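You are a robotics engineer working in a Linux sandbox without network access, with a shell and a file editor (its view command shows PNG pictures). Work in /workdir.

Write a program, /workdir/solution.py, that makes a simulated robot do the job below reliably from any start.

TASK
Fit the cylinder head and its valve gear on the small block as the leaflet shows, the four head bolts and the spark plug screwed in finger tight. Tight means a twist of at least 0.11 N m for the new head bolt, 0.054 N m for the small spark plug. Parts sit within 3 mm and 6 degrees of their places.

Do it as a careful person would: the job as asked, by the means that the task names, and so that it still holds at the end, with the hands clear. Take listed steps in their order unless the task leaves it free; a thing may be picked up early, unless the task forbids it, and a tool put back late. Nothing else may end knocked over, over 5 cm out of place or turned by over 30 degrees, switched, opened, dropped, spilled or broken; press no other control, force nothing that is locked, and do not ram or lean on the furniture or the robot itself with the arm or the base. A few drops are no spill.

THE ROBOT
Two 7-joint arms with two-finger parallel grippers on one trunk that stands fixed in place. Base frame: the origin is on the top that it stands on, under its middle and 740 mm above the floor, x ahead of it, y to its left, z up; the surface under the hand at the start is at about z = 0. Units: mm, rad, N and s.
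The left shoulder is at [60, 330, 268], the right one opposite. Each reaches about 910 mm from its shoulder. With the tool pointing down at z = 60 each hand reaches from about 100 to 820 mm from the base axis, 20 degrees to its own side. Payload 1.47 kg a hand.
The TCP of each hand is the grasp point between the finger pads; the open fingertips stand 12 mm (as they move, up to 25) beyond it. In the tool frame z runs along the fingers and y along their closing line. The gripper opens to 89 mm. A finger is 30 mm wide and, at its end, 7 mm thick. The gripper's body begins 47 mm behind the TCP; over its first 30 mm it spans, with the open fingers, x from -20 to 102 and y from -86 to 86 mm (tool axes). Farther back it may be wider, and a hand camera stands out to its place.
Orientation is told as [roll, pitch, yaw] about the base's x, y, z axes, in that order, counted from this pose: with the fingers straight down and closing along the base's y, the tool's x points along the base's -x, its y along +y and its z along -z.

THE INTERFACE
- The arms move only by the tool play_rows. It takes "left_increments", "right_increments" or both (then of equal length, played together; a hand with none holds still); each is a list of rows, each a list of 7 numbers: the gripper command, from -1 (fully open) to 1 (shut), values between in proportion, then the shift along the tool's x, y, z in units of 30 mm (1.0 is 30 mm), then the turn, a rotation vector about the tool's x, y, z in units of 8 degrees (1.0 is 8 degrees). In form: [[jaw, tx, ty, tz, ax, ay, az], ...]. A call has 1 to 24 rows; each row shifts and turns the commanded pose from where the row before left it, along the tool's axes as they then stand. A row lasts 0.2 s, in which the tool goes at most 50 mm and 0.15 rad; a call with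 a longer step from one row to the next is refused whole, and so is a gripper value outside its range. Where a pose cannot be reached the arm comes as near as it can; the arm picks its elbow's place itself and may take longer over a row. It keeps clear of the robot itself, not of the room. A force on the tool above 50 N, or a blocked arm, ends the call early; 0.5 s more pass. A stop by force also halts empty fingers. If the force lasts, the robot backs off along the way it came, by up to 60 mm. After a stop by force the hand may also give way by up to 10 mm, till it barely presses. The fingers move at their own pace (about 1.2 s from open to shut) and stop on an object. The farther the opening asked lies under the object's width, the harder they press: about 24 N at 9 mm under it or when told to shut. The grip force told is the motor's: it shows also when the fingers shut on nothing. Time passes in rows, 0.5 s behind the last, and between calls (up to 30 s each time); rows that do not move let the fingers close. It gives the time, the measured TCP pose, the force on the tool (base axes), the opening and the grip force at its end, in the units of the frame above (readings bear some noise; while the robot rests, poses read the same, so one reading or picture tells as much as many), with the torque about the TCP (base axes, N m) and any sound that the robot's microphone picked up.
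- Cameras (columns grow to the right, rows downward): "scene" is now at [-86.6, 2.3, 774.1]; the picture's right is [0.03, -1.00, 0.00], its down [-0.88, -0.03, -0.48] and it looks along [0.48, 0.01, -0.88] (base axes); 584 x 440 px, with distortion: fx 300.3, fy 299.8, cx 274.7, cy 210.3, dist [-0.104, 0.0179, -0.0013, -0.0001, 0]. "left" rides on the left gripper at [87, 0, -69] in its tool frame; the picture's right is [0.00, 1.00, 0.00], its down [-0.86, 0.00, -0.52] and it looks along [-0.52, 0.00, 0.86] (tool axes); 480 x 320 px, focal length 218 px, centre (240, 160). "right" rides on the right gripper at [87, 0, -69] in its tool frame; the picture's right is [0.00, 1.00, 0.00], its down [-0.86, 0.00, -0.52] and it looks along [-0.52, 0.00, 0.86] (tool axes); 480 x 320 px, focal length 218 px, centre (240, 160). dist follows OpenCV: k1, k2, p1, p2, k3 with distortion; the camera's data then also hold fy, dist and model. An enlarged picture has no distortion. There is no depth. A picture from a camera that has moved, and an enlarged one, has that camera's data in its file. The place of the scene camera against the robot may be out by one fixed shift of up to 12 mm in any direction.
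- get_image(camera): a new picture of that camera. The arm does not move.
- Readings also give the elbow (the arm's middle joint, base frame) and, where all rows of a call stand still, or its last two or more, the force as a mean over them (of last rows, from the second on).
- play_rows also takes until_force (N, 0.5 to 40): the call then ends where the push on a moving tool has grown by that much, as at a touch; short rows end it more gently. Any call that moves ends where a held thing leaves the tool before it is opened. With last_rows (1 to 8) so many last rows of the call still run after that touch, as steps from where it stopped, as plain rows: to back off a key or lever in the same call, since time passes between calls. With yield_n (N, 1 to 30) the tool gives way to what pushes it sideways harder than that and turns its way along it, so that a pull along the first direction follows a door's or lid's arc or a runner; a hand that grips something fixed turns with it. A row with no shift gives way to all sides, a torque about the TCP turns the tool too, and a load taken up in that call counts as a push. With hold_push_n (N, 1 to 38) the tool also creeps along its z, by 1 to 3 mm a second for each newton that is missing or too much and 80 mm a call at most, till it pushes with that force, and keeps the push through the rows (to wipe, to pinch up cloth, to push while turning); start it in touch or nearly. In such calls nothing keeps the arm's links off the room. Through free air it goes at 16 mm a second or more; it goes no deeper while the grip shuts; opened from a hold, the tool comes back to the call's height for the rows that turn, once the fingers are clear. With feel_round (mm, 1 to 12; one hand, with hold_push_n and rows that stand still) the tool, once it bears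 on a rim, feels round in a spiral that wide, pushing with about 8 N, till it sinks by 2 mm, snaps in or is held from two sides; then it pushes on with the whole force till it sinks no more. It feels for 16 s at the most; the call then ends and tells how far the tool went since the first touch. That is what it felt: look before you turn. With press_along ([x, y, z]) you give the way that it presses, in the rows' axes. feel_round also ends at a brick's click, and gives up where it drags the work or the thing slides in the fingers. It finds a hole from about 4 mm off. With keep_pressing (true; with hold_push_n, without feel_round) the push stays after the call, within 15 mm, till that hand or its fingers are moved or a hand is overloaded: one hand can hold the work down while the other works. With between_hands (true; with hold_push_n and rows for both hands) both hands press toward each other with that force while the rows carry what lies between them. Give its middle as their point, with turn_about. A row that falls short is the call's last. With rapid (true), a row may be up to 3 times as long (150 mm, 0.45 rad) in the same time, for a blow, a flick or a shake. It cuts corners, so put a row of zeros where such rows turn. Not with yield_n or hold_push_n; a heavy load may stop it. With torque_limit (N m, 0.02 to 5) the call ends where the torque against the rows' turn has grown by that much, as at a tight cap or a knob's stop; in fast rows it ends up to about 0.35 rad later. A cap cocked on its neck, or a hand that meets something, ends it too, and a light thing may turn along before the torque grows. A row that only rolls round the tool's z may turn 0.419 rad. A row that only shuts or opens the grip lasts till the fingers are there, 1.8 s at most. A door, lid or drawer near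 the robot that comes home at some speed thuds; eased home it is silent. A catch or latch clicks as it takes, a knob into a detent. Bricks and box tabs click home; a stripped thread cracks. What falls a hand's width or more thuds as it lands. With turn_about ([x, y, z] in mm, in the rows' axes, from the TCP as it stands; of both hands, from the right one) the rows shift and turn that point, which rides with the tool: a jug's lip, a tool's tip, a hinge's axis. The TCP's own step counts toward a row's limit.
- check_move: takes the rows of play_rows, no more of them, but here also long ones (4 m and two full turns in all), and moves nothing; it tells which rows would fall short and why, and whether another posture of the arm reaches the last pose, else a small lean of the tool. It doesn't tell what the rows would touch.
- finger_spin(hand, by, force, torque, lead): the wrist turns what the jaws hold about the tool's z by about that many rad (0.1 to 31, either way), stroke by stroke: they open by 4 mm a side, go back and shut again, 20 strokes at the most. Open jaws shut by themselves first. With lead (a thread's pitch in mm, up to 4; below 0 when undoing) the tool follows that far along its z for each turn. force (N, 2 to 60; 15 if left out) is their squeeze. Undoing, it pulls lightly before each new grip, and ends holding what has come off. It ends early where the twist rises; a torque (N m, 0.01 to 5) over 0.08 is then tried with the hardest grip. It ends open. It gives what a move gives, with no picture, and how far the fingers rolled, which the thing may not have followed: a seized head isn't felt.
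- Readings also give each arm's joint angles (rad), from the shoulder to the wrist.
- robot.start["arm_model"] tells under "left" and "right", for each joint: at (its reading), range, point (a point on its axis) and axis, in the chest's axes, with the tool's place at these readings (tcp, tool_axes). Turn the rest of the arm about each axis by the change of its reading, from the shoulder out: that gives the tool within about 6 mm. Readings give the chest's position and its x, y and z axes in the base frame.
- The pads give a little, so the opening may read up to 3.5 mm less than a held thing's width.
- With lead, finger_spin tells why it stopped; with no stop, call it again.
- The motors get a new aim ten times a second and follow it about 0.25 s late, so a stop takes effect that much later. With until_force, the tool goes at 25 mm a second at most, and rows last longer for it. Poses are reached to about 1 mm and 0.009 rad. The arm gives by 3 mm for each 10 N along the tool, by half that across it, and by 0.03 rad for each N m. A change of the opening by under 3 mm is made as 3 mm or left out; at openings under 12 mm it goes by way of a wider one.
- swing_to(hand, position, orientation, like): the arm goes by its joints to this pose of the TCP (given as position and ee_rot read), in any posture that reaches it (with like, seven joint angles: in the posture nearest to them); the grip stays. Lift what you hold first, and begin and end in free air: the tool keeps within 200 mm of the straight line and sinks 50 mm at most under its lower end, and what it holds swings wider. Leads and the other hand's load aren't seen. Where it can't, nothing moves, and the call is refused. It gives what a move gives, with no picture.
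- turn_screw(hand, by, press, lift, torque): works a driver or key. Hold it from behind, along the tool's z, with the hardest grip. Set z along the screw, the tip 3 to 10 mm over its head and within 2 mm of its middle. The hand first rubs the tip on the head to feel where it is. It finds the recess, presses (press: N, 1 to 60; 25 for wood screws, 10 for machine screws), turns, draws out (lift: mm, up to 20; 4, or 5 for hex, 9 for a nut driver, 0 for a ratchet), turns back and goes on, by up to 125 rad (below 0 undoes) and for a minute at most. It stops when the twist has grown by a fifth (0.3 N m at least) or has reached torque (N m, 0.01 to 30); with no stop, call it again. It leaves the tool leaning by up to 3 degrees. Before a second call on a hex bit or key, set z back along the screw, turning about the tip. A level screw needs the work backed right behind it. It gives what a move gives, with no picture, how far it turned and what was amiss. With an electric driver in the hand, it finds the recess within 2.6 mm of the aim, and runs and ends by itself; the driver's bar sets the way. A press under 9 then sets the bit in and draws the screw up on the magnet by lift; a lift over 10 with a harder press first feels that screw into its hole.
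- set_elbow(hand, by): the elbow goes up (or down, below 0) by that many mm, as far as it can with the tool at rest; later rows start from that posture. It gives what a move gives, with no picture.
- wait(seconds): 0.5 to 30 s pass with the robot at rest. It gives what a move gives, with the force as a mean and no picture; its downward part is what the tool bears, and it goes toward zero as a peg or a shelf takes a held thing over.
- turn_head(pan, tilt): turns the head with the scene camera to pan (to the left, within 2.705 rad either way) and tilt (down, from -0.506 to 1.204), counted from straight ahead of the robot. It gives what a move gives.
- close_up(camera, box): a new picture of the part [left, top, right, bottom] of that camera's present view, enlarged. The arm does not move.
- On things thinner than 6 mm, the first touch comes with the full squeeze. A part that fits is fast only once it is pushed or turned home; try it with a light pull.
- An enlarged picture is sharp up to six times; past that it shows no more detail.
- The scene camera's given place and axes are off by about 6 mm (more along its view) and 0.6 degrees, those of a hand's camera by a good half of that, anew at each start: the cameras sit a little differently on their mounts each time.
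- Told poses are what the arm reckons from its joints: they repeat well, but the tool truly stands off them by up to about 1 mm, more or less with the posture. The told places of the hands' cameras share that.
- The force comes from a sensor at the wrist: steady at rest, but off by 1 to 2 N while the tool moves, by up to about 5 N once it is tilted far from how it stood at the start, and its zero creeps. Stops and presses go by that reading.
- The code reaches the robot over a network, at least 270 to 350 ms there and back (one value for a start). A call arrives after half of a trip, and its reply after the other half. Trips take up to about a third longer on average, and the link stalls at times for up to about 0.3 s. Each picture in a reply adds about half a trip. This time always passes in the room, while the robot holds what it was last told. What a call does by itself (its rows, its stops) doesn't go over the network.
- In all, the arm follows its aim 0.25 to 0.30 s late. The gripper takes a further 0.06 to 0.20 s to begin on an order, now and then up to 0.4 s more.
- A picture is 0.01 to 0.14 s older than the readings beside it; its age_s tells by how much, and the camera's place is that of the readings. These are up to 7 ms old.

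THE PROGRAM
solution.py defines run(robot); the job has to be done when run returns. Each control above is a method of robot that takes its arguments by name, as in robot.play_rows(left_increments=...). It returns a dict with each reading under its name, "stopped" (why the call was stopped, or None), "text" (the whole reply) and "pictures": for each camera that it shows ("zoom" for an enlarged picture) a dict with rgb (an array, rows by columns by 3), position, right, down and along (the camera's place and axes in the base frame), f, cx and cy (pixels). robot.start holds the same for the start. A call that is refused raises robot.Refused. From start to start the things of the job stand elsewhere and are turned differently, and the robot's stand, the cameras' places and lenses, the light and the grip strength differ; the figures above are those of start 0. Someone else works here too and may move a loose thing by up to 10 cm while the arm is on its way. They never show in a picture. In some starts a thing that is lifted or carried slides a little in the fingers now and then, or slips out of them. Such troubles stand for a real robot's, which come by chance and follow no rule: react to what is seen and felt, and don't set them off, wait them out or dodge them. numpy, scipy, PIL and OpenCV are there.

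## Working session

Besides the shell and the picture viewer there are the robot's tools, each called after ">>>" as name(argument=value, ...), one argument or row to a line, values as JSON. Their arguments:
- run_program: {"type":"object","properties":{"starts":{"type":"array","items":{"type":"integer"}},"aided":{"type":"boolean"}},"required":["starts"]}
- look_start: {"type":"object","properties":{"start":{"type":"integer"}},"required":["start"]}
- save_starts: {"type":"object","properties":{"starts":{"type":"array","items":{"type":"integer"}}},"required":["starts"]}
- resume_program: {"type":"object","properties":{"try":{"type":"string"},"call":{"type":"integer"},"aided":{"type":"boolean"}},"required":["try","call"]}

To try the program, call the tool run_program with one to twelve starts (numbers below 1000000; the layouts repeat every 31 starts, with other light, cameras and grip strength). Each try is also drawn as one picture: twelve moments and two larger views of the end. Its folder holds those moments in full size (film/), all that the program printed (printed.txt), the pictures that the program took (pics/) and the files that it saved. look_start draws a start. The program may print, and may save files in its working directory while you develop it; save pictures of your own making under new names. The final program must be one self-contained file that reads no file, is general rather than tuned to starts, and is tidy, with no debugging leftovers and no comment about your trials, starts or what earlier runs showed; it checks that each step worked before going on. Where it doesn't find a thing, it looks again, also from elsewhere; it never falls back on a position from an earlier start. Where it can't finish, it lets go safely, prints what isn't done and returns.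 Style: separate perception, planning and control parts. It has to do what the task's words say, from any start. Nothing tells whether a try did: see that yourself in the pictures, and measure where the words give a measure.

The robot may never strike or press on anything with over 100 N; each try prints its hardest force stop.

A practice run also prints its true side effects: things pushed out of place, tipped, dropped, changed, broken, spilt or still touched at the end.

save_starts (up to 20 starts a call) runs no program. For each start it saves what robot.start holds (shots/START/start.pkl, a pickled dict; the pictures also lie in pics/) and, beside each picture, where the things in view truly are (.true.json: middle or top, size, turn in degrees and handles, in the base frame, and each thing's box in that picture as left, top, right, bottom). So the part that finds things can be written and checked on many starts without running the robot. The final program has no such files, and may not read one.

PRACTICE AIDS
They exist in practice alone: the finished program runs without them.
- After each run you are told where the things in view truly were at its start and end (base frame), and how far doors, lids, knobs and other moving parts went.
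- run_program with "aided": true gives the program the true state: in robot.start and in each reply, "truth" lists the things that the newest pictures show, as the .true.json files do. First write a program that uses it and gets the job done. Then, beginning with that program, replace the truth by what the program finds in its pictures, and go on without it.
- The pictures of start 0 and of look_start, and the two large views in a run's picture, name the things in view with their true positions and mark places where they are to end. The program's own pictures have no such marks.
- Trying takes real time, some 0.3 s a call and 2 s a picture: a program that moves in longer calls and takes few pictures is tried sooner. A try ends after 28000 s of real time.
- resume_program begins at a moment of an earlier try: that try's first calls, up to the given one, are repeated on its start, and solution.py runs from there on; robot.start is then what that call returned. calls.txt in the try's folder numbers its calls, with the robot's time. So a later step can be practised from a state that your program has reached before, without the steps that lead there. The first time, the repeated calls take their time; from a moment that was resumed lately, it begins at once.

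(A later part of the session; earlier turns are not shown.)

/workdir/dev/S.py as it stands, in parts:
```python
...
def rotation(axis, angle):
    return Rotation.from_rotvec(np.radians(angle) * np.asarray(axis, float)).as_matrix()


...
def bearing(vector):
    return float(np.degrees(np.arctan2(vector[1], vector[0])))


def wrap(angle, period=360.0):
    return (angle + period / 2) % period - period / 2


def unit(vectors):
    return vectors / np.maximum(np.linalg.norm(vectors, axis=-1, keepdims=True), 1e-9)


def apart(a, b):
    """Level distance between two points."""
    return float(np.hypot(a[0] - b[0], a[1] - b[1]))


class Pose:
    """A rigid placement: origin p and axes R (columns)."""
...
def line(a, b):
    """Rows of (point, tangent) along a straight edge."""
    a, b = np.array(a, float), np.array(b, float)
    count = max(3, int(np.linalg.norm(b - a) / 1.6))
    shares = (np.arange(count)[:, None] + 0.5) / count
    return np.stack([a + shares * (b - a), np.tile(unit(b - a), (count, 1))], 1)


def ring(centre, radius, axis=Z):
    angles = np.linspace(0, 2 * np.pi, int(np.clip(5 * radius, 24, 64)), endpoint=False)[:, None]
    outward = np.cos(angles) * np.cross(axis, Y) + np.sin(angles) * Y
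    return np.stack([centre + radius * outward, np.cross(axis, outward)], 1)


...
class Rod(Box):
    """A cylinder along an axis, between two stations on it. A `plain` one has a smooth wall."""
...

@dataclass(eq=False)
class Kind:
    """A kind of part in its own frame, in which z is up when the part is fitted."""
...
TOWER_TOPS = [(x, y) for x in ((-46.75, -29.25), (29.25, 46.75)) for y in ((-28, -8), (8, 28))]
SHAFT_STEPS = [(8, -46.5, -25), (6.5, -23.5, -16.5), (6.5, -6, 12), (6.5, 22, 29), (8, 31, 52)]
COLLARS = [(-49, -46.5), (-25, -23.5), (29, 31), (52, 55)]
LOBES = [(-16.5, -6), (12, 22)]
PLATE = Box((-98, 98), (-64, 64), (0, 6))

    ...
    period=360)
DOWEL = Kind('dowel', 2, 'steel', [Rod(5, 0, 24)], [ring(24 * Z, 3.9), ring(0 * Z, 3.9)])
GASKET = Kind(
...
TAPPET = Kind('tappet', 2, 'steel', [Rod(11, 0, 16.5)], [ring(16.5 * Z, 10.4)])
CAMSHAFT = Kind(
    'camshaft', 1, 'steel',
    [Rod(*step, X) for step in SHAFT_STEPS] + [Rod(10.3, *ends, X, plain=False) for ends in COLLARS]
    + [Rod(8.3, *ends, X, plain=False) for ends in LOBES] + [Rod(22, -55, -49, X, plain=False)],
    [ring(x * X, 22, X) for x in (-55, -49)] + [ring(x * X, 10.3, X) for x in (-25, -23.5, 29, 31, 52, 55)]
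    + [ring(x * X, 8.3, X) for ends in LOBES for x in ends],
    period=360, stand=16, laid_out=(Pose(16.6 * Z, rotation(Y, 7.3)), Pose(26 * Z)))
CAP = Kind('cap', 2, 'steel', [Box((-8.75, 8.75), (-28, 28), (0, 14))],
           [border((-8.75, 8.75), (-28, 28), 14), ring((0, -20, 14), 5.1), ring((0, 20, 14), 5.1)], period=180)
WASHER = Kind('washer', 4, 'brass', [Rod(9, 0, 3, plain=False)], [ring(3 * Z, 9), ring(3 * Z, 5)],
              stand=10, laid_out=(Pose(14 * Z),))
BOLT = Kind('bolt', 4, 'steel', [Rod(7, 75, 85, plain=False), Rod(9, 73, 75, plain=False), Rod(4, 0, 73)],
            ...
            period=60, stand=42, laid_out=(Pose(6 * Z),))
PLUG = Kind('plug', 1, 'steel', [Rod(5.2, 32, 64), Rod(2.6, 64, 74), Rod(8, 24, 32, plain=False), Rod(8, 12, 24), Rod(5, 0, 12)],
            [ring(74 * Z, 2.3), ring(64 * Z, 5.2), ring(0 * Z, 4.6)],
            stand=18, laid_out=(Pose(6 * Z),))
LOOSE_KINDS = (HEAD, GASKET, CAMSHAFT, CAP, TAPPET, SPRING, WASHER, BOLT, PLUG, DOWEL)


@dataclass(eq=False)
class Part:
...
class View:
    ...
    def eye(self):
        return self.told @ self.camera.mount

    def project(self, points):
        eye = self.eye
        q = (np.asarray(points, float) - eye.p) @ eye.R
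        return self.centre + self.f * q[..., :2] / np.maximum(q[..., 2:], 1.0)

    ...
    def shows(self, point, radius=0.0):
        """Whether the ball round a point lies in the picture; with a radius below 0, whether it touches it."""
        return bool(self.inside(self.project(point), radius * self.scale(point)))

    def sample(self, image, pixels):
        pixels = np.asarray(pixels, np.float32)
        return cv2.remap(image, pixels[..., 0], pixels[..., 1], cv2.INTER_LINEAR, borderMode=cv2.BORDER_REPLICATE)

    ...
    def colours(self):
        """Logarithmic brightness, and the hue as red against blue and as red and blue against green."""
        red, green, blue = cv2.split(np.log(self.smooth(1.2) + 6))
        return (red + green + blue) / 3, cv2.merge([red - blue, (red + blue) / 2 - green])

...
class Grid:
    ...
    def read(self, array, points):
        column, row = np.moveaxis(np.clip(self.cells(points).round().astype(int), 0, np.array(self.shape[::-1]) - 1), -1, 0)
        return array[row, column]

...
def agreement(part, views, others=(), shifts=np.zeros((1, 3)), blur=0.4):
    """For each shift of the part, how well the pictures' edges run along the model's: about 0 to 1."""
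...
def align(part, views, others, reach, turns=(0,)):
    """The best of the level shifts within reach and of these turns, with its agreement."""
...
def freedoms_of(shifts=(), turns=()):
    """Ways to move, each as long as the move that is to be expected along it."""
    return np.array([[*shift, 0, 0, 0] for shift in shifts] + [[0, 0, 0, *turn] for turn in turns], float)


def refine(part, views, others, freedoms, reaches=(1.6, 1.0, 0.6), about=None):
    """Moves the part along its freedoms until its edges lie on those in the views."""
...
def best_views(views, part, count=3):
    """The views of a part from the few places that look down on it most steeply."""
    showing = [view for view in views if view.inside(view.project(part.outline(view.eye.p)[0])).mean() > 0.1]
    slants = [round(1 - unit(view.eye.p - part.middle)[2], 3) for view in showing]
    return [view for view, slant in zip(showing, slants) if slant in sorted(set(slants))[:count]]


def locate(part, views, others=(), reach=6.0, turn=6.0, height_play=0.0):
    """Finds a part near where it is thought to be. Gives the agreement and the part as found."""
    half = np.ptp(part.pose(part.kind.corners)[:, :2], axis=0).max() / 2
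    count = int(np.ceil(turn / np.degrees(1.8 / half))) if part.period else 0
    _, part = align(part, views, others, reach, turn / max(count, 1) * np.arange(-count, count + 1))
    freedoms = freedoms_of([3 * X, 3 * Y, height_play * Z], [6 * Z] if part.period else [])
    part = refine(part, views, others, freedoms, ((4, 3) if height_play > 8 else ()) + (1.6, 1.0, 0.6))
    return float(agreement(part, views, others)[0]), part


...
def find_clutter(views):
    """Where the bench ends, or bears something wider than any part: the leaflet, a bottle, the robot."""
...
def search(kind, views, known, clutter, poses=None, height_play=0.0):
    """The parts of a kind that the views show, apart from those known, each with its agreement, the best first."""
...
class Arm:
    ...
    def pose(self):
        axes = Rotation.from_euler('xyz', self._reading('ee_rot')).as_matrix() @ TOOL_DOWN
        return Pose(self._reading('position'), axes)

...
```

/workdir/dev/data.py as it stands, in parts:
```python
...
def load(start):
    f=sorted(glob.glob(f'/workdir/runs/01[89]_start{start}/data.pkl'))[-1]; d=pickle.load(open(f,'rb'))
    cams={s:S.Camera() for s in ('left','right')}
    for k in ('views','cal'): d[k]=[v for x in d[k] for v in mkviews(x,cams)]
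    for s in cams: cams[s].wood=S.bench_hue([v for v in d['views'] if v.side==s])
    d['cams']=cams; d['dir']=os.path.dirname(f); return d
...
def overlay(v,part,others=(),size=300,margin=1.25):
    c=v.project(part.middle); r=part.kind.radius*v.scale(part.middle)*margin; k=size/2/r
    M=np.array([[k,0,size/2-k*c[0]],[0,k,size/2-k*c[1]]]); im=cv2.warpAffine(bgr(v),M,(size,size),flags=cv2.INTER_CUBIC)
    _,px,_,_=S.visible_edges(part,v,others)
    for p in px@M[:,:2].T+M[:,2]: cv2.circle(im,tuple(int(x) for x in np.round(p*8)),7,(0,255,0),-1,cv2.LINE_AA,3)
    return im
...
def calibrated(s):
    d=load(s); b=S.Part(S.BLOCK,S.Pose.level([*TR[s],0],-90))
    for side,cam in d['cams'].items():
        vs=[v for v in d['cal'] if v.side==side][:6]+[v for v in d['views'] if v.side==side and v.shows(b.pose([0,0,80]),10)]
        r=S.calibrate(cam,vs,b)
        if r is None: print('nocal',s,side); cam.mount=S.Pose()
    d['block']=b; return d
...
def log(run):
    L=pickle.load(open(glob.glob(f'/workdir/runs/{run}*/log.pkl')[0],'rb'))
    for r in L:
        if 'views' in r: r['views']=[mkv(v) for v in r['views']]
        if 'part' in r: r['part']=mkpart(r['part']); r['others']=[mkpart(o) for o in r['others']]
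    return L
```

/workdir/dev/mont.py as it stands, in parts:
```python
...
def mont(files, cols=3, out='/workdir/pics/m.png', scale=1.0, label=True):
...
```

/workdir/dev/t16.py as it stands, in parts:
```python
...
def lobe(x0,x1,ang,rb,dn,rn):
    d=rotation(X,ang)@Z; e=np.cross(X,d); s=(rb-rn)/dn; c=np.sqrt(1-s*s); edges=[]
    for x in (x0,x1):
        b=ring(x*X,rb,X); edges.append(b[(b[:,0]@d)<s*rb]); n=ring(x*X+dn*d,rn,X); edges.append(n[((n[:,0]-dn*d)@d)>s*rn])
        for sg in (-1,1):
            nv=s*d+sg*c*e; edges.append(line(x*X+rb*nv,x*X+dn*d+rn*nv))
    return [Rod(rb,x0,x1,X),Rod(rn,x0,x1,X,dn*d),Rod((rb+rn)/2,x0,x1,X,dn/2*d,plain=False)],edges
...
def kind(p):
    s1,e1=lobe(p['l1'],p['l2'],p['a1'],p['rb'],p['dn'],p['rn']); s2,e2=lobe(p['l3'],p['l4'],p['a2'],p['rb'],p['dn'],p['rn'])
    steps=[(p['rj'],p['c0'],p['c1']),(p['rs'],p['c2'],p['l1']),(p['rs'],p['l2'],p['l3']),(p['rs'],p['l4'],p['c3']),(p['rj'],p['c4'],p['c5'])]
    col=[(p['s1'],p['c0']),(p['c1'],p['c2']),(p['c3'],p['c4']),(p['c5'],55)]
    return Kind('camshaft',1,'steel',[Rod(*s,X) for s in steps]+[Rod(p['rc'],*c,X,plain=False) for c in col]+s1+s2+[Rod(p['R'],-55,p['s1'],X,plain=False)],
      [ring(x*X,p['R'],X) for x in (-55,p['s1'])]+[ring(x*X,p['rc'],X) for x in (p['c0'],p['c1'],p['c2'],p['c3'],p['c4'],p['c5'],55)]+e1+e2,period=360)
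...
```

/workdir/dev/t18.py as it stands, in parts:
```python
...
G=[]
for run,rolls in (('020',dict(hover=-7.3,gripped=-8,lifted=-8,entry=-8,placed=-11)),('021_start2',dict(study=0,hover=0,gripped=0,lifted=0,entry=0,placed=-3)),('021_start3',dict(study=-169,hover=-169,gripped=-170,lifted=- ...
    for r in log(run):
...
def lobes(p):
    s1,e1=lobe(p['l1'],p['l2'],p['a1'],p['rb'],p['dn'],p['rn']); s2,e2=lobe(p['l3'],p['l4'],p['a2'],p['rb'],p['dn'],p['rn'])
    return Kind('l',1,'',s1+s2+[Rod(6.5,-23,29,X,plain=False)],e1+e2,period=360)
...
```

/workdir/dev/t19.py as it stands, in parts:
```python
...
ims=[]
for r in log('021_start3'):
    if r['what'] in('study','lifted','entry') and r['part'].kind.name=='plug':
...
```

```bash
cd /workdir; python3 - <<'E'
import json,glob,numpy as np
for s in range(0,21):
    fs=glob.glob(f'shots/{s}/pics/*scene*.true.json')
    if not fs: continue
    t=json.load(open(fs[0]))
    t=t if isinstance(t,list) else t.get('things',t)
    if s==0: print(t[0])
    out=[]
    for x in t:
        c=np.array(x.get('centre',x.get('middle',[0,0,0])),float)
        d=min(np.hypot(c[0]-60,c[1]-330),np.hypot(c[0]-60,c[1]+330))
        if d<190:
            az=np.degrees(np.arctan2(c[1]-330*np.sign(c[1]),c[0]-60))
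            out.append(f"{x['name'].split()[-1]} d{d:.0f} az{az:.0f} y{np.sign(c[1]):.0f} t{x.get('turn',x.get('yaw'))}")
    print(s,out)
E
```

```text
{'name': 'head dowel', 'centre': [208.0, -68.0, 12.0], 'size': [10.0, 10.0, 24.0], 'yaw': 165.0, 'tilt': 0, 'foot_top_z': [0.0, 24.0]}
0 ['head d182 az-38 y1 t-145.0']
1 ['spring d115 az79 y-1 t144.0', 'camshaft d158 az24 y1 t32.0']
2 ['head d168 az9 y1 t-20.0']
3 []
4 ['camshaft d151 az-75 y1 t168.0']
5 ['dowel d121 az-100 y1 t-158.0']
6 ['head d142 az13 y1 t-2.0']
7 ['tappet d141 az-27 y1 t-173.0', 'spring d119 az-49 y1 t95.0']
8 ['head d175 az-62 y1 t153.0', 'spring d159 az36 y-1 t82.0', 'tappet d126 az89 y-1 t85.0']
9 ['head d163 az-20 y1 t-160.0', 'tappet d185 az7 y-1 t-146.0', 'cap d146 az25 y1 t44.0']
10 ['spring d150 az24 y-1 t-85.0']
11 ['spring d119 az75 y-1 t-104.0']
12 ['head d174 az-41 y1 t133.0']
13 ['tappet d117 az26 y-1 t103.0', 'camshaft d185 az-30 y1 t-90.0']
14 ['camshaft d158 az-29 y1 t-95.0']
15 ['cap d181 az-78 y1 t16.0']
16 []
17 ['camshaft d165 az-81 y1 t178.0', 'cap d158 az-7 y1 t-2.0', 'washer d189 az21 y-1 t-127.0', 'washer d155 az13 y-1 t-127.0']
18 ['head d125 az-84 y1 t-170.0', 'cap d144 az5 y1 t-83.0']
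19 ['cap d189 az28 y1 t-4.0']
20 []
```

```bash
cd /workdir; ls runs/020_start0/pics | head -12; ls runs/020_start0/pics | wc -l; grep -c close_up runs/020_start0/calls.txt; grep -c check_move runs/020_start0/calls.txt; wc -l runs/020_start0/calls.txt; du -sh runs; df -h /workdir | tail -1; cat runs/020_start0/pics/006*.json; cat dev/t20.py; cat dev/t14.py; cat dev/mont.py; python3 --version
```

```text
000_left.json
000_left.png
000_right.json
000_right.png
000_scene.json
000_scene.png
008_zoom.json
008_zoom.png
009_zoom.json
009_zoom.png
010_zoom.json
010_zoom.png
440
217
99
723 runs/020_start0/calls.txt
1.3G	runs
/dev/vda        252G  2.7G   79G   4% /
from data import *
from S import X,Y,Z,Part,Pose
for run in sys.argv[1:]:
    L=log(run); print(run)
    print(' head:',' '.join(f"{r['side'][0]}{o.pose.p[0]:.1f},{o.pose.p[1]:.1f},{o.pose.yaw:.1f}" for r in L if r['what']=='placed' for o in r['others'] if o.kind.name=='head' and o.pose.p[2]>50))
    row=''
    for r in L:
        if 'views' not in r: continue
        p=r['part']; v=r['views']
        if r['what']=='hover':
            a=[S.agreement(p,[x],r['others'])[0] for x in v]
            sc,q=S.locate(p,v,r['others'],3,3,3); h=v[-1].hand.pose; d=h.R.T@(q.middle-p.middle)
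            row=f"{p.kind.name:8s} {r['side'][0]} a{a[0]:.2f} {S.locate(p,v[-1:],r['others'],2.5,3)[0]:.2f} joint{sc:.2f} d{d.round(1)}"
        elif r['what'] in('gripped','lifted','entry'):
            h=v[0].hand.pose
            if r['what']=='gripped': p=Part(p.kind,p.pose.shifted(h.R[:,1]*(h.R[:,1]@(h.p-p.middle))*(p.kind.radius<50)))
            fr=S.freedoms_of([3*h.R[:,0],1*h.R[:,1]],[3*h.R[:,1]])
            q=S.refine(p,v,r['others'],fr,about=h(20*Z)); d=h.R.T@(q.pose(p.pose.inverse()(h(20*Z)))-h(20*Z))
            row+=f" | {S.agreement(q,v,r['others'])[0]:.2f} x{d[0]:5.1f} y{d[1]:4.1f} p{(h.R.T@p.pose.turn_to(q.pose))[1]:4.1f}"
            if r['what']=='entry': print(row)
from data import *
L=log(sys.argv[1]); names=sys.argv[2].split(',')
ims=[]
for r in L:
    if 'views' in r and r['part'].kind.name in names:
        for v in r['views']:
            a=S.agreement(r['part'],[v],r['others'])[0]
            im=overlay(v,r['part'],r['others'],int(sys.argv[3]) if len(sys.argv)>3 else 400,1.1); cv2.putText(im,f"{r['what']} {a:.2f}",(30,14),0,.5,(0,0,255),1); ims.append(im)
mont(ims,4)
import cv2, numpy as np, sys, glob, os
def mont(files, cols=3, out='/workdir/pics/m.png', scale=1.0, label=True):
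    ims=[cv2.imread(f) if isinstance(f,str) else f for f in files]
    h=max(i.shape[0] for i in ims); w=max(i.shape[1] for i in ims)
    rows=(len(ims)+cols-1)//cols
    M=np.zeros((rows*h,cols*w,3),np.uint8)
    for k,i in enumerate(ims):
        if i.ndim==2: i=cv2.cvtColor(i,cv2.COLOR_GRAY2BGR)
        i=i.copy()
        if label: cv2.putText(i,os.path.basename(files[k])[:-4] if isinstance(files[k],str) else str(k),(3,14),0,0.45,(0,255,255),1)
        M[k//cols*h:k//cols*h+i.shape[0],k%cols*w:k%cols*w+i.shape[1]]=i
    if scale!=1: M=cv2.resize(M,None,fx=scale,fy=scale,interpolation=cv2.INTER_AREA if scale<1 else cv2.INTER_CUBIC)
    cv2.imwrite(out,M)
if __name__=='__main__':
    cols=int(sys.argv[1]); sc=float(sys.argv[2]); mont(sys.argv[3:],cols,scale=sc)
Python 3.13.15cat: 'runs/020_start0/pics/006*.json': No such file or directory
```

```bash
cd /workdir; mkdir -p old; cp -r src old/src_021; python3 - <<'E'
import re
p='src/b1_kit.py'; s=open(p).read()
s=s.replace('''@dataclass(eq=False)
class Kind:''','''def lobe(ends, angle, heel=8.8, reach=8.4, nose=4.5):
    """The solids and the edges of a cam lobe on the x axis, its nose so many degrees from z."""
    out, sine = rotation(X, angle) @ Z, (heel - nose) / reach
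    flanks = [sine * out + side * np.sqrt(1 - sine ** 2) * np.cross(X, out) for side in (-1, 1)]
    edges = []
    for centre in np.outer(ends, X):
        back, front = ring(centre, heel, X), ring(centre + reach * out, nose, X)
        edges += [back[back[:, 0] @ out < sine * heel], front[front[:, 0] @ out > reach + sine * nose]]
        edges += [line(centre + heel * flank, centre + reach * out + nose * flank) for flank in flanks]
    middle = Rod((heel + nose) / 2, *ends, X, reach / 2 * out, plain=False)
    return [Rod(heel, *ends, X), middle, Rod(nose, *ends, X, reach * out)], edges


@dataclass(eq=False)
class Kind:''')
s=s.replace('''SHAFT_STEPS = [(8, -46.5, -25), (6.5, -23.5, -16.5), (6.5, -6, 12), (6.5, 22, 29), (8, 31, 52)]
COLLARS = [(-49, -46.5), (-25, -23.5), (29, 31), (52, 55)]
LOBES = [(-16.5, -6), (12, 22)]
''','''SHAFT_STEPS = [(8, -45, -25.2), (6.5, -23.1, -16.2), (6.5, -5.8, 11.7), (6.5, 22.2, 29.1), (8, 31.3, 51.1)]
COLLARS = [(-49, -45), (-25.2, -23.1), (29.1, 31.3), (51.1, 55)]
LOBE_ANGLES = {(-16.2, -5.8): -48, (11.7, 22.2): 48}
''')
a=s.index("CAMSHAFT = Kind("); b=s.index("CAP = Kind(")
s=s[:a]+'''CAMSHAFT = Kind(
    'camshaft', 1, 'steel',
    [Rod(*step, X) for step in SHAFT_STEPS] + [Rod(9.7, *ends, X, plain=False) for ends in COLLARS]
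    + [Rod(8.8, *ends, X, plain=False) for ends in LOBE_ANGLES] + [Rod(22.6, -55, -49, X, plain=False)],
    [ring(x * X, 22.6, X) for x in (-55, -49)] + [ring(x * X, 9.7, X) for x in np.ravel(COLLARS)[1:]]
    + [ring(x * X, 8.8, X) for ends in LOBE_ANGLES for x in ends],
    period=360, stand=16, laid_out=(Pose(16.6 * Z, rotation(Y, 7.0)), Pose(26 * Z)))
LOBES = [Kind('lobe', 1, 'steel', *lobe(ends, angle)) for ends, angle in LOBE_ANGLES.items()]
'''+s[b:]
s=s.replace("DOWEL = Kind('dowel', 2, 'steel', [Rod(5, 0, 24)], [ring(24 * Z, 3.9), ring(0 * Z, 3.9)])","DOWEL = Kind('dowel', 2, 'steel', [Rod(5, 0, 24)], [ring(24 * Z, 3.9), ring(23 * Z, 5), ring(Z, 5)])")
a=s.index("PLUG = Kind("); b=s.index("LOOSE_KINDS")
s=s[:a]+'''PLUG = Kind(
    'plug', 1, 'steel',
    [Rod(5.5, 48, 64), Rod(6, 32, 48), Rod(3, 64, 74), Rod(8, 24, 32, plain=False), Rod(7.3, 12, 24), Rod(4.5, 0, 12)],
    [ring(74 * Z, 2.5), ring(64 * Z, 5.3), ring(0 * Z, 4.2)],
    stand=18, laid_out=(Pose(6 * Z),))
'''+s[b:]
open(p,'w').write(s)
E
cat > dev/t21.py <<'E'
from data import *
from S import X,Y,Z,Part,Pose
names=sys.argv[1].split(','); ims=[]
for run in ('020','021_start2','021_start3'):
    L=log(run); done=set()
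    for r in L:
        if r['what']=='hover' and r['part'].kind.name in names and r['part'].kind.name not in done:
            done.add(r['part'].kind.name)
            p=r['part']; p=S.locate(p,r['views'][:1],r['others'],3,3)[1]
            for v in r['views']:
                im=overlay(v,p,r['others'],240,1.15); cv2.putText(im,f"{S.agreement(p,[v],r['others'])[0]:.2f}",(30,14),0,.5,(0,0,255),1); ims.append(im)
mont(ims,6)
E
cd dev; python3 t21.py dowel,tappet,plug,cap,washer
```

```text
(no output)
```

View /workdir/pics/m.png

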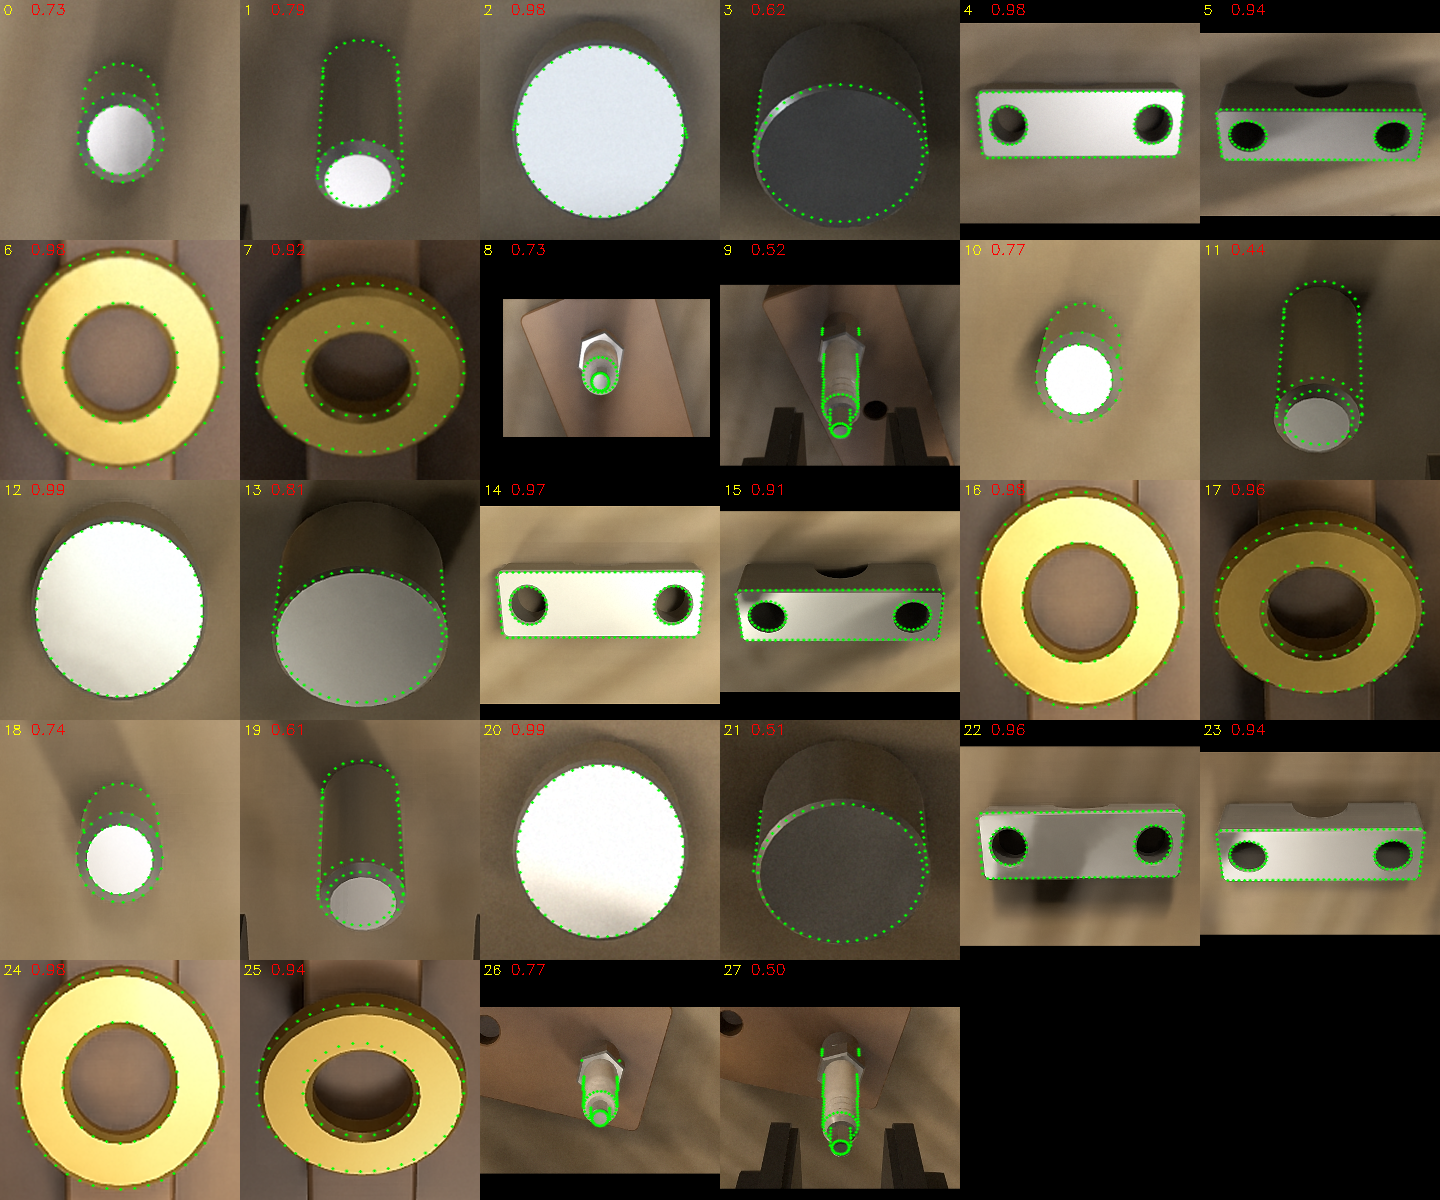

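```bash
cd /workdir; python3 - <<'E'
import json,glob,collections
D=collections.defaultdict(collections.Counter)
for f in glob.glob('shots/*/pics/*.true.json'):
    t=json.load(open(f)); t=t if isinstance(t,list) else t.get('things',t)
    for x in t: D[x['name']][(tuple(x.get('size',())),tuple(x.get('foot_top_z',())))]+=1
for k,v in D.items(): print(k,v.most_common(4))
E
cd dev; cat > t22.py <<'E'
from data import *
from S import X,Y,Z,Part,Pose,ring,Kind,Rod
opts={'old':[ring(24*Z,3.9),ring(0*Z,3.9)],'foot':[ring(24*Z,3.9),ring(Z,5)],'both':[ring(24*Z,3.9),ring(23*Z,5),ring(Z,5)]}
for s in range(12):
    d=calibrated(s); known=[d['block']]; cl=S.find_clutter(d['views']); line=f'{s}:'
    tr=[np.array(x['centre']) for x in d['truth'] if 'dowel' in x['name']]
    for kind in S.LOOSE_KINDS[:-1]:
        known+=[p for sc,p in S.search(kind,d['views'],known,cl)[:kind.count]] if kind.material=='steel' else []
    for n,e in opts.items():
        k=Kind('dowel',2,'steel',[Rod(5,0,24)],e)
        r=S.search(k,d['views'],known,cl); line+=f' | {n}'
        for sc,p in r[:4]:
            e=min([S.apart(p.middle,c) for c in tr],default=-1)
            hs=[]
            for v in S.best_views(d['views'],p):
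                if v.shows(p.pose(24*Z),2): hs.append((v.sample(v.colours()[1],v.project(p.pose(24*Z))[None,None])[0,0]-v.camera.wood)[0])
            line+=f' {sc*100:.0f}'+('*' if e<3 else '')+(f'({np.mean(hs):.2f})' if n=='foot' else '')
    print(line,flush=True)
E
timeout 560 python3 t22.py
```

```text
head dowel [(((10.0, 10.0, 24.0), (0.0, 24.0)), 96), (((10.0, 10.0, 24.0), (8.0, 32.0)), 3)]
head gasket [(((118.0, 88.0, 2.0), (14.0, 16.0)), 63)]
small cylinder head [(((118.0, 88.0, 46.0), (0.0, 46.0)), 60)]
valve spring [(((17.0, 17.0, 22.0), (0.0, 22.0)), 123)]
bucket tappet [(((22.0, 22.0, 16.0), (0.0, 17.0)), 123)]
short camshaft [(((110.0, 46.0, 46.0), (1.0, 51.0)), 15), (((110.0, 46.0, 46.0), (-15.0, 49.0)), 12), (((110.0, 46.0, 46.0), (-16.0, 50.0)), 6), (((110.0, 46.0, 46.0), (-17.0, 51.0)), 6)]
camshaft cap [(((18.0, 56.0, 14.0), (0.0, 14.0)), 111)]
head washer [(((18.0, 18.0, 3.0), (14.0, 17.0)), 252)]
new head bolt [(((18.0, 18.0, 85.0), (6.0, 91.0)), 117)]
small spark plug [(((16.0, 18.0, 74.0), (6.0, 80.0)), 3)]
gasket rest [(((96.0, 72.0, 14.0), (0.0, 14.0)), 3)]
0: | old 78* 62* 31 16 | foot 73*(-0.32) 64*(-0.31) 21(-0.23) 12(-0.50) | both 72* 64* 24 15
1: | old 80* 73* 21 21 | foot 81*(-0.35) 75*(-0.34) 14(-0.24) 10(nan) | both 73* 72* 17 16
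2: | old 87* 68* 50 13 | foot 82*(-0.39) 71*(-0.37) 55(-0.39) 9(-0.45) | both 81* 69* 37 11
3: | old 83* 58* 28 17 | foot 83*(-0.38) 59*(-0.40) 17(-0.40) 11(-0.44) | both 77* 56* 20 19
4: | old 71* 68* 33 32 | foot 75*(-0.33) 68*(-0.36) 26(-0.12) 25(-0.23) | both 74* 69* 29 23
5: | old 76* 57* 32 30 | foot 75*(-0.34) 60*(-0.32) 38(-0.35) 27(-0.10) | both 69* 57* 25 21
6: | old 81* 74* 36 31 | foot 80*(-0.32) 75*(-0.32) 32(-0.70) 30(-0.24) | both 77* 72* 30 27
7: | old 81* 65 60* 56 | foot 76*(-0.37) 62*(-0.35) 58(nan) 50(-0.18) | both 72* 60* 47 43
8: | old 83* 81* 29 20 | foot 79*(-0.34) 75*(-0.34) 17(-0.20) 15(-0.24) | both 72* 72* 23 16
nocal 9 right
9: | old 81* 74* 29 19 | foot 76*(-0.32) 75*(-0.49) 27(-0.26) 13(-0.15) | both 75* 73* 24 14
10: | old 66* 66* 32 31 | foot 66*(-0.41) 63*(-0.41) 32(0.07) 30(0.24) | both 63* 63* 42 32
11: | old 86* 73* 21 7 | foot 81*(-0.39) 71*(-0.38) 16(nan) 2(-0.07) | both 76* 68* 14 10
numpy/_core/fromnumeric.py:3860: RuntimeWarning: Mean of empty slice.
  return _methods._mean(a, axis=axis, dtype=dtype,
numpy/_core/_methods.py:144: RuntimeWarning: invalid value encountered in scalar divide
  ret = ret.dtype.type(ret / rcount)
```

```bash
cd /workdir; python3 - <<'E'
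p='src/b1_kit.py'; s=open(p).read()
s=s.replace("[ring(24 * Z, 3.9), ring(23 * Z, 5), ring(Z, 5)]","[ring(24 * Z, 3.9), ring(Z, 5)]")
s=s.replace("stand=10, laid_out=(Pose(14 * Z),))","stand=10, laid_out=(Pose(14.3 * Z),))")
open(p,'w').write(s)
p='src/c2_fit.py'; s=open(p).read()
a=s.index("def locate(")
s=s[:a]+'''def locate(part, views, others=(), reach=6.0, turn=6.0, height_play=0.0, tip_play=0.0):
    """Finds a part near where it is thought to be. Gives the agreement and the part as found."""
    half = np.ptp(part.pose(part.kind.corners)[:, :2], axis=0).max() / 2
    count = int(np.ceil(turn / np.degrees(1.8 / half))) if part.period else 0
    _, part = align(part, views, others, reach, turn / max(count, 1) * np.arange(-count, count + 1))
    turns = [6 * Z, tip_play * np.cross(Z, part.pose.R[:, 0])] if part.period else []
    freedoms = freedoms_of([3 * X, 3 * Y, height_play * Z], turns)
    part = refine(part, views, others, freedoms, ((4, 3) if height_play > 8 else ()) + (1.6, 1.0, 0.6))
    return float(agreement(part, views, others)[0]), part


def read_roll(shaft, views, others):
    """The camshaft's pose, rolled about its axis to where the views show its lobes."""
    rolls = np.arange(-180, 180, 2.5)
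    scores = np.zeros(len(rolls))
    for view in views:
        seen = refine(shaft, [view], others, freedoms_of([X, Y]))
        for index, roll in enumerate(rolls):
            for kind in LOBES:
                scores[index] += agreement(Part(kind, seen.pose @ Pose(R=rotation(X, roll))), [view], [seen, *others], blur=0.25)[0]
    return shaft.pose @ Pose(R=rotation(X, rolls[ndimage.gaussian_filter1d(scores, 1.5, mode='wrap').argmax()]))


def roll_of(pose):
    """By how much a level shaft's lobes are turned from pointing up."""
    return bearing([pose.R[2, 2], pose.R[2, 1]])
'''
open(p,'w').write(s)
E
cd dev; cat > t23.py <<'E'
from data import *
from S import X,Y,Z,Part,Pose
for run in ('020','021_start2','021_start3'):
    L=[r for r in log(run) if 'views' in r and r['part'].kind.name=='camshaft']
    r=[r for r in L if r['what']=='hover'][0]
    vs=[v for q in L if q['what'] in('study','hover') for v in q['views']]
    for what,p,vs,others in (('bench',r['part'],vs,r['others']),('seat',L[-1]['part'],L[-1]['views'],L[-1]['others'])):
        t=time.time(); sc,p=S.locate(p,vs,others,3,3,10,3)
        print(run,what,round(sc,2),p.pose.p,np.degrees(np.arcsin(p.pose.R[2,0])).round(1),'all',round(S.roll_of(S.read_roll(p,vs,others)),1),f'{time.time()-t:.1f}s')
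        for v in vs:
            d=S.unit(v.eye.p-p.middle); print(f'    az{S.wrap(S.bearing(d)-S.bearing(p.pose.R[:,0])):5.0f} slant{np.degrees(np.arccos(d[2])):3.0f} a{S.agreement(p,[v],others)[0]:.2f} roll{S.roll_of(S.read_roll(p,[v],others)):7.1f}')
E
python3 t23.py
```

```text
020 bench 0.59 [311.86 454.28  17.43] -7.0 all -2.5 2.3s
    az   93 slant 10 a0.58 roll   -5.0
    az  116 slant 34 a0.59 roll   -2.5
020 seat 0.49 [336.27 -16.92 127.97] -0.1 all -12.6 2.6s
    az   86 slant 11 a0.48 roll   -5.1
    az  122 slant 37 a0.50 roll  -15.1
021_start2 bench 0.56 [212.17 503.    17.79] -7.0 all -0.0 6.2s
    az -106 slant 43 a0.61 roll   -5.0
    az  -46 slant 42 a0.52 roll   -2.5
    az   14 slant 42 a0.54 roll   -2.5
    az   74 slant 42 a0.41 roll   -0.0
    az   86 slant 10 a0.58 roll    2.5
    az  113 slant 34 a0.63 roll   -0.0
021_start2 seat 0.54 [334.87 183.5  128.55] -0.2 all -2.6 2.6s
    az   81 slant 11 a0.52 roll   -2.6
    az  120 slant 36 a0.56 roll   -2.6
021_start3 bench 0.55 [233.45 466.26  16.85] -7.0 all -167.5 6.7s
    az -105 slant 42 a0.60 roll -172.5
    az  -45 slant 42 a0.46 roll -172.5
    az   15 slant 42 a0.57 roll -167.5
    az   75 slant 43 a0.46 roll -147.5
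    az  135 slant 42 a0.47 roll -157.5
    az   89 slant 10 a0.58 roll -167.5
    az  114 slant 34 a0.65 roll -165.0
021_start3 seat 0.57 [336.12  31.27 128.06] 1.2 all -179.1 2.4s
    az   88 slant 12 a0.54 roll -114.1
    az  123 slant 36 a0.61 roll -179.1
```

```bash
cd /workdir/dev; cat > t24.py <<'E'
from data import *
from S import *
def full(heel=8.8,reach=8.4,nose=4.5,ang=48):
    L=[lobe(e,np.sign(a)*ang,heel,reach,nose) for e,a in LOBE_ANGLES.items()]
    sol=[s for s in CAMSHAFT.solids if abs(s.radius-8.8)>1e-6]+[s for l in L for s in l[0]]
    ed=[ring(x*X,22.6,X) for x in (-55,-49)]+[ring(x*X,9.7,X) for x in np.ravel(COLLARS)[1:]]+[e for l in L for e in l[1]]
    return Kind('c',1,'steel',sol,ed,period=360)
G=[]
for run,tb,ts in (('020',-7.1,-11),('021_start2',0,-3),('021_start3',-169,180)):
    L=[r for r in log(run) if 'views' in r and r['part'].kind.name=='camshaft']
    print(run,[(r['what'],r.get('truth',{}).get('tilt')) for r in L])
    r=[r for r in L if r['what']=='hover'][0]
    vs=[v for q in L if q['what'] in('study','hover') for v in q['views']]
    for what,p,vs,others,t in (('bench',r['part'],vs,r['others'],tb),('seat',L[-1]['part'],L[-1]['views'],L[-1]['others'],ts)):
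        sc,p=locate(p,vs,others,3,3,10,3); G.append((run+what,p.pose@Pose(R=rotation(X,t-roll_of(p.pose))),vs,others,t))
K=full()
for name,pose,vs,others,t in G:
    row=f'{name:18s}'
    for v in vs:
        o=[]
        for off in (-6,6):
            p=Part(K,pose@Pose(R=rotation(X,off)))
            q=refine(p,[v],others,freedoms_of([X,Y,Z*.5],[2*Z,20*pose.R[:,0]]),(1.2,.8,.6,.5),about=pose.p); o.append(wrap(roll_of(q.pose)-t))
        d=unit(v.eye.p-pose.p); row+=f' | {wrap(bearing(d)-bearing(pose.R[:,0])):4.0f}/{np.degrees(np.arccos(d[2])):2.0f} {o[0]:5.1f} {o[1]:5.1f}'
    print(row)
ims=[overlay(v,Part(K,refine(Part(K,pose),[v],others,freedoms_of([X,Y],[2*Z])).pose),others,480,.62) for name,pose,vs,others,t in G[:3] for v in vs[-2:]]
mont(ims,3)
E
python3 t24.py
```

```text
020 [('hover', 10), ('gripped', 11), ('lifted', 11), ('entry', 8), ('placed', 11)]
021_start2 [('study', 7), ('hover', 7), ('gripped', 7), ('lifted', 8), ('entry', 1), ('placed', 3)]
021_start3 [('study', 167), ('hover', 167), ('gripped', 169), ('lifted', 169), ('entry', 171), ('placed', 179)]
020bench           |   93/10  -3.2  13.0 |  116/34  -6.9   6.7
020seat            |   86/11  -3.8  -2.0 |  122/37  -3.2  -3.0
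021_start2bench    | -106/43  -4.3  -4.8 |  -46/42  -2.5  -2.4 |   14/42  -3.9  -3.8 |   74/42  -5.1   3.1 |   86/10  -3.4   1.1 |  113/34  -0.1   0.1
021_start2seat     |   81/11  -2.5  -2.1 |  120/36  -1.9   3.6
021_start3bench    | -105/42  -4.6  -3.0 |  -45/42   2.2   8.2 |   15/42   2.8   3.0 |   75/43  -7.1   0.6 |  135/42   3.7   6.6 |   89/10  -7.4   5.3 |  114/34   2.8   4.0
021_start3seat     |   88/12  -2.1  -1.4 |  123/36  -0.5   6.2
```

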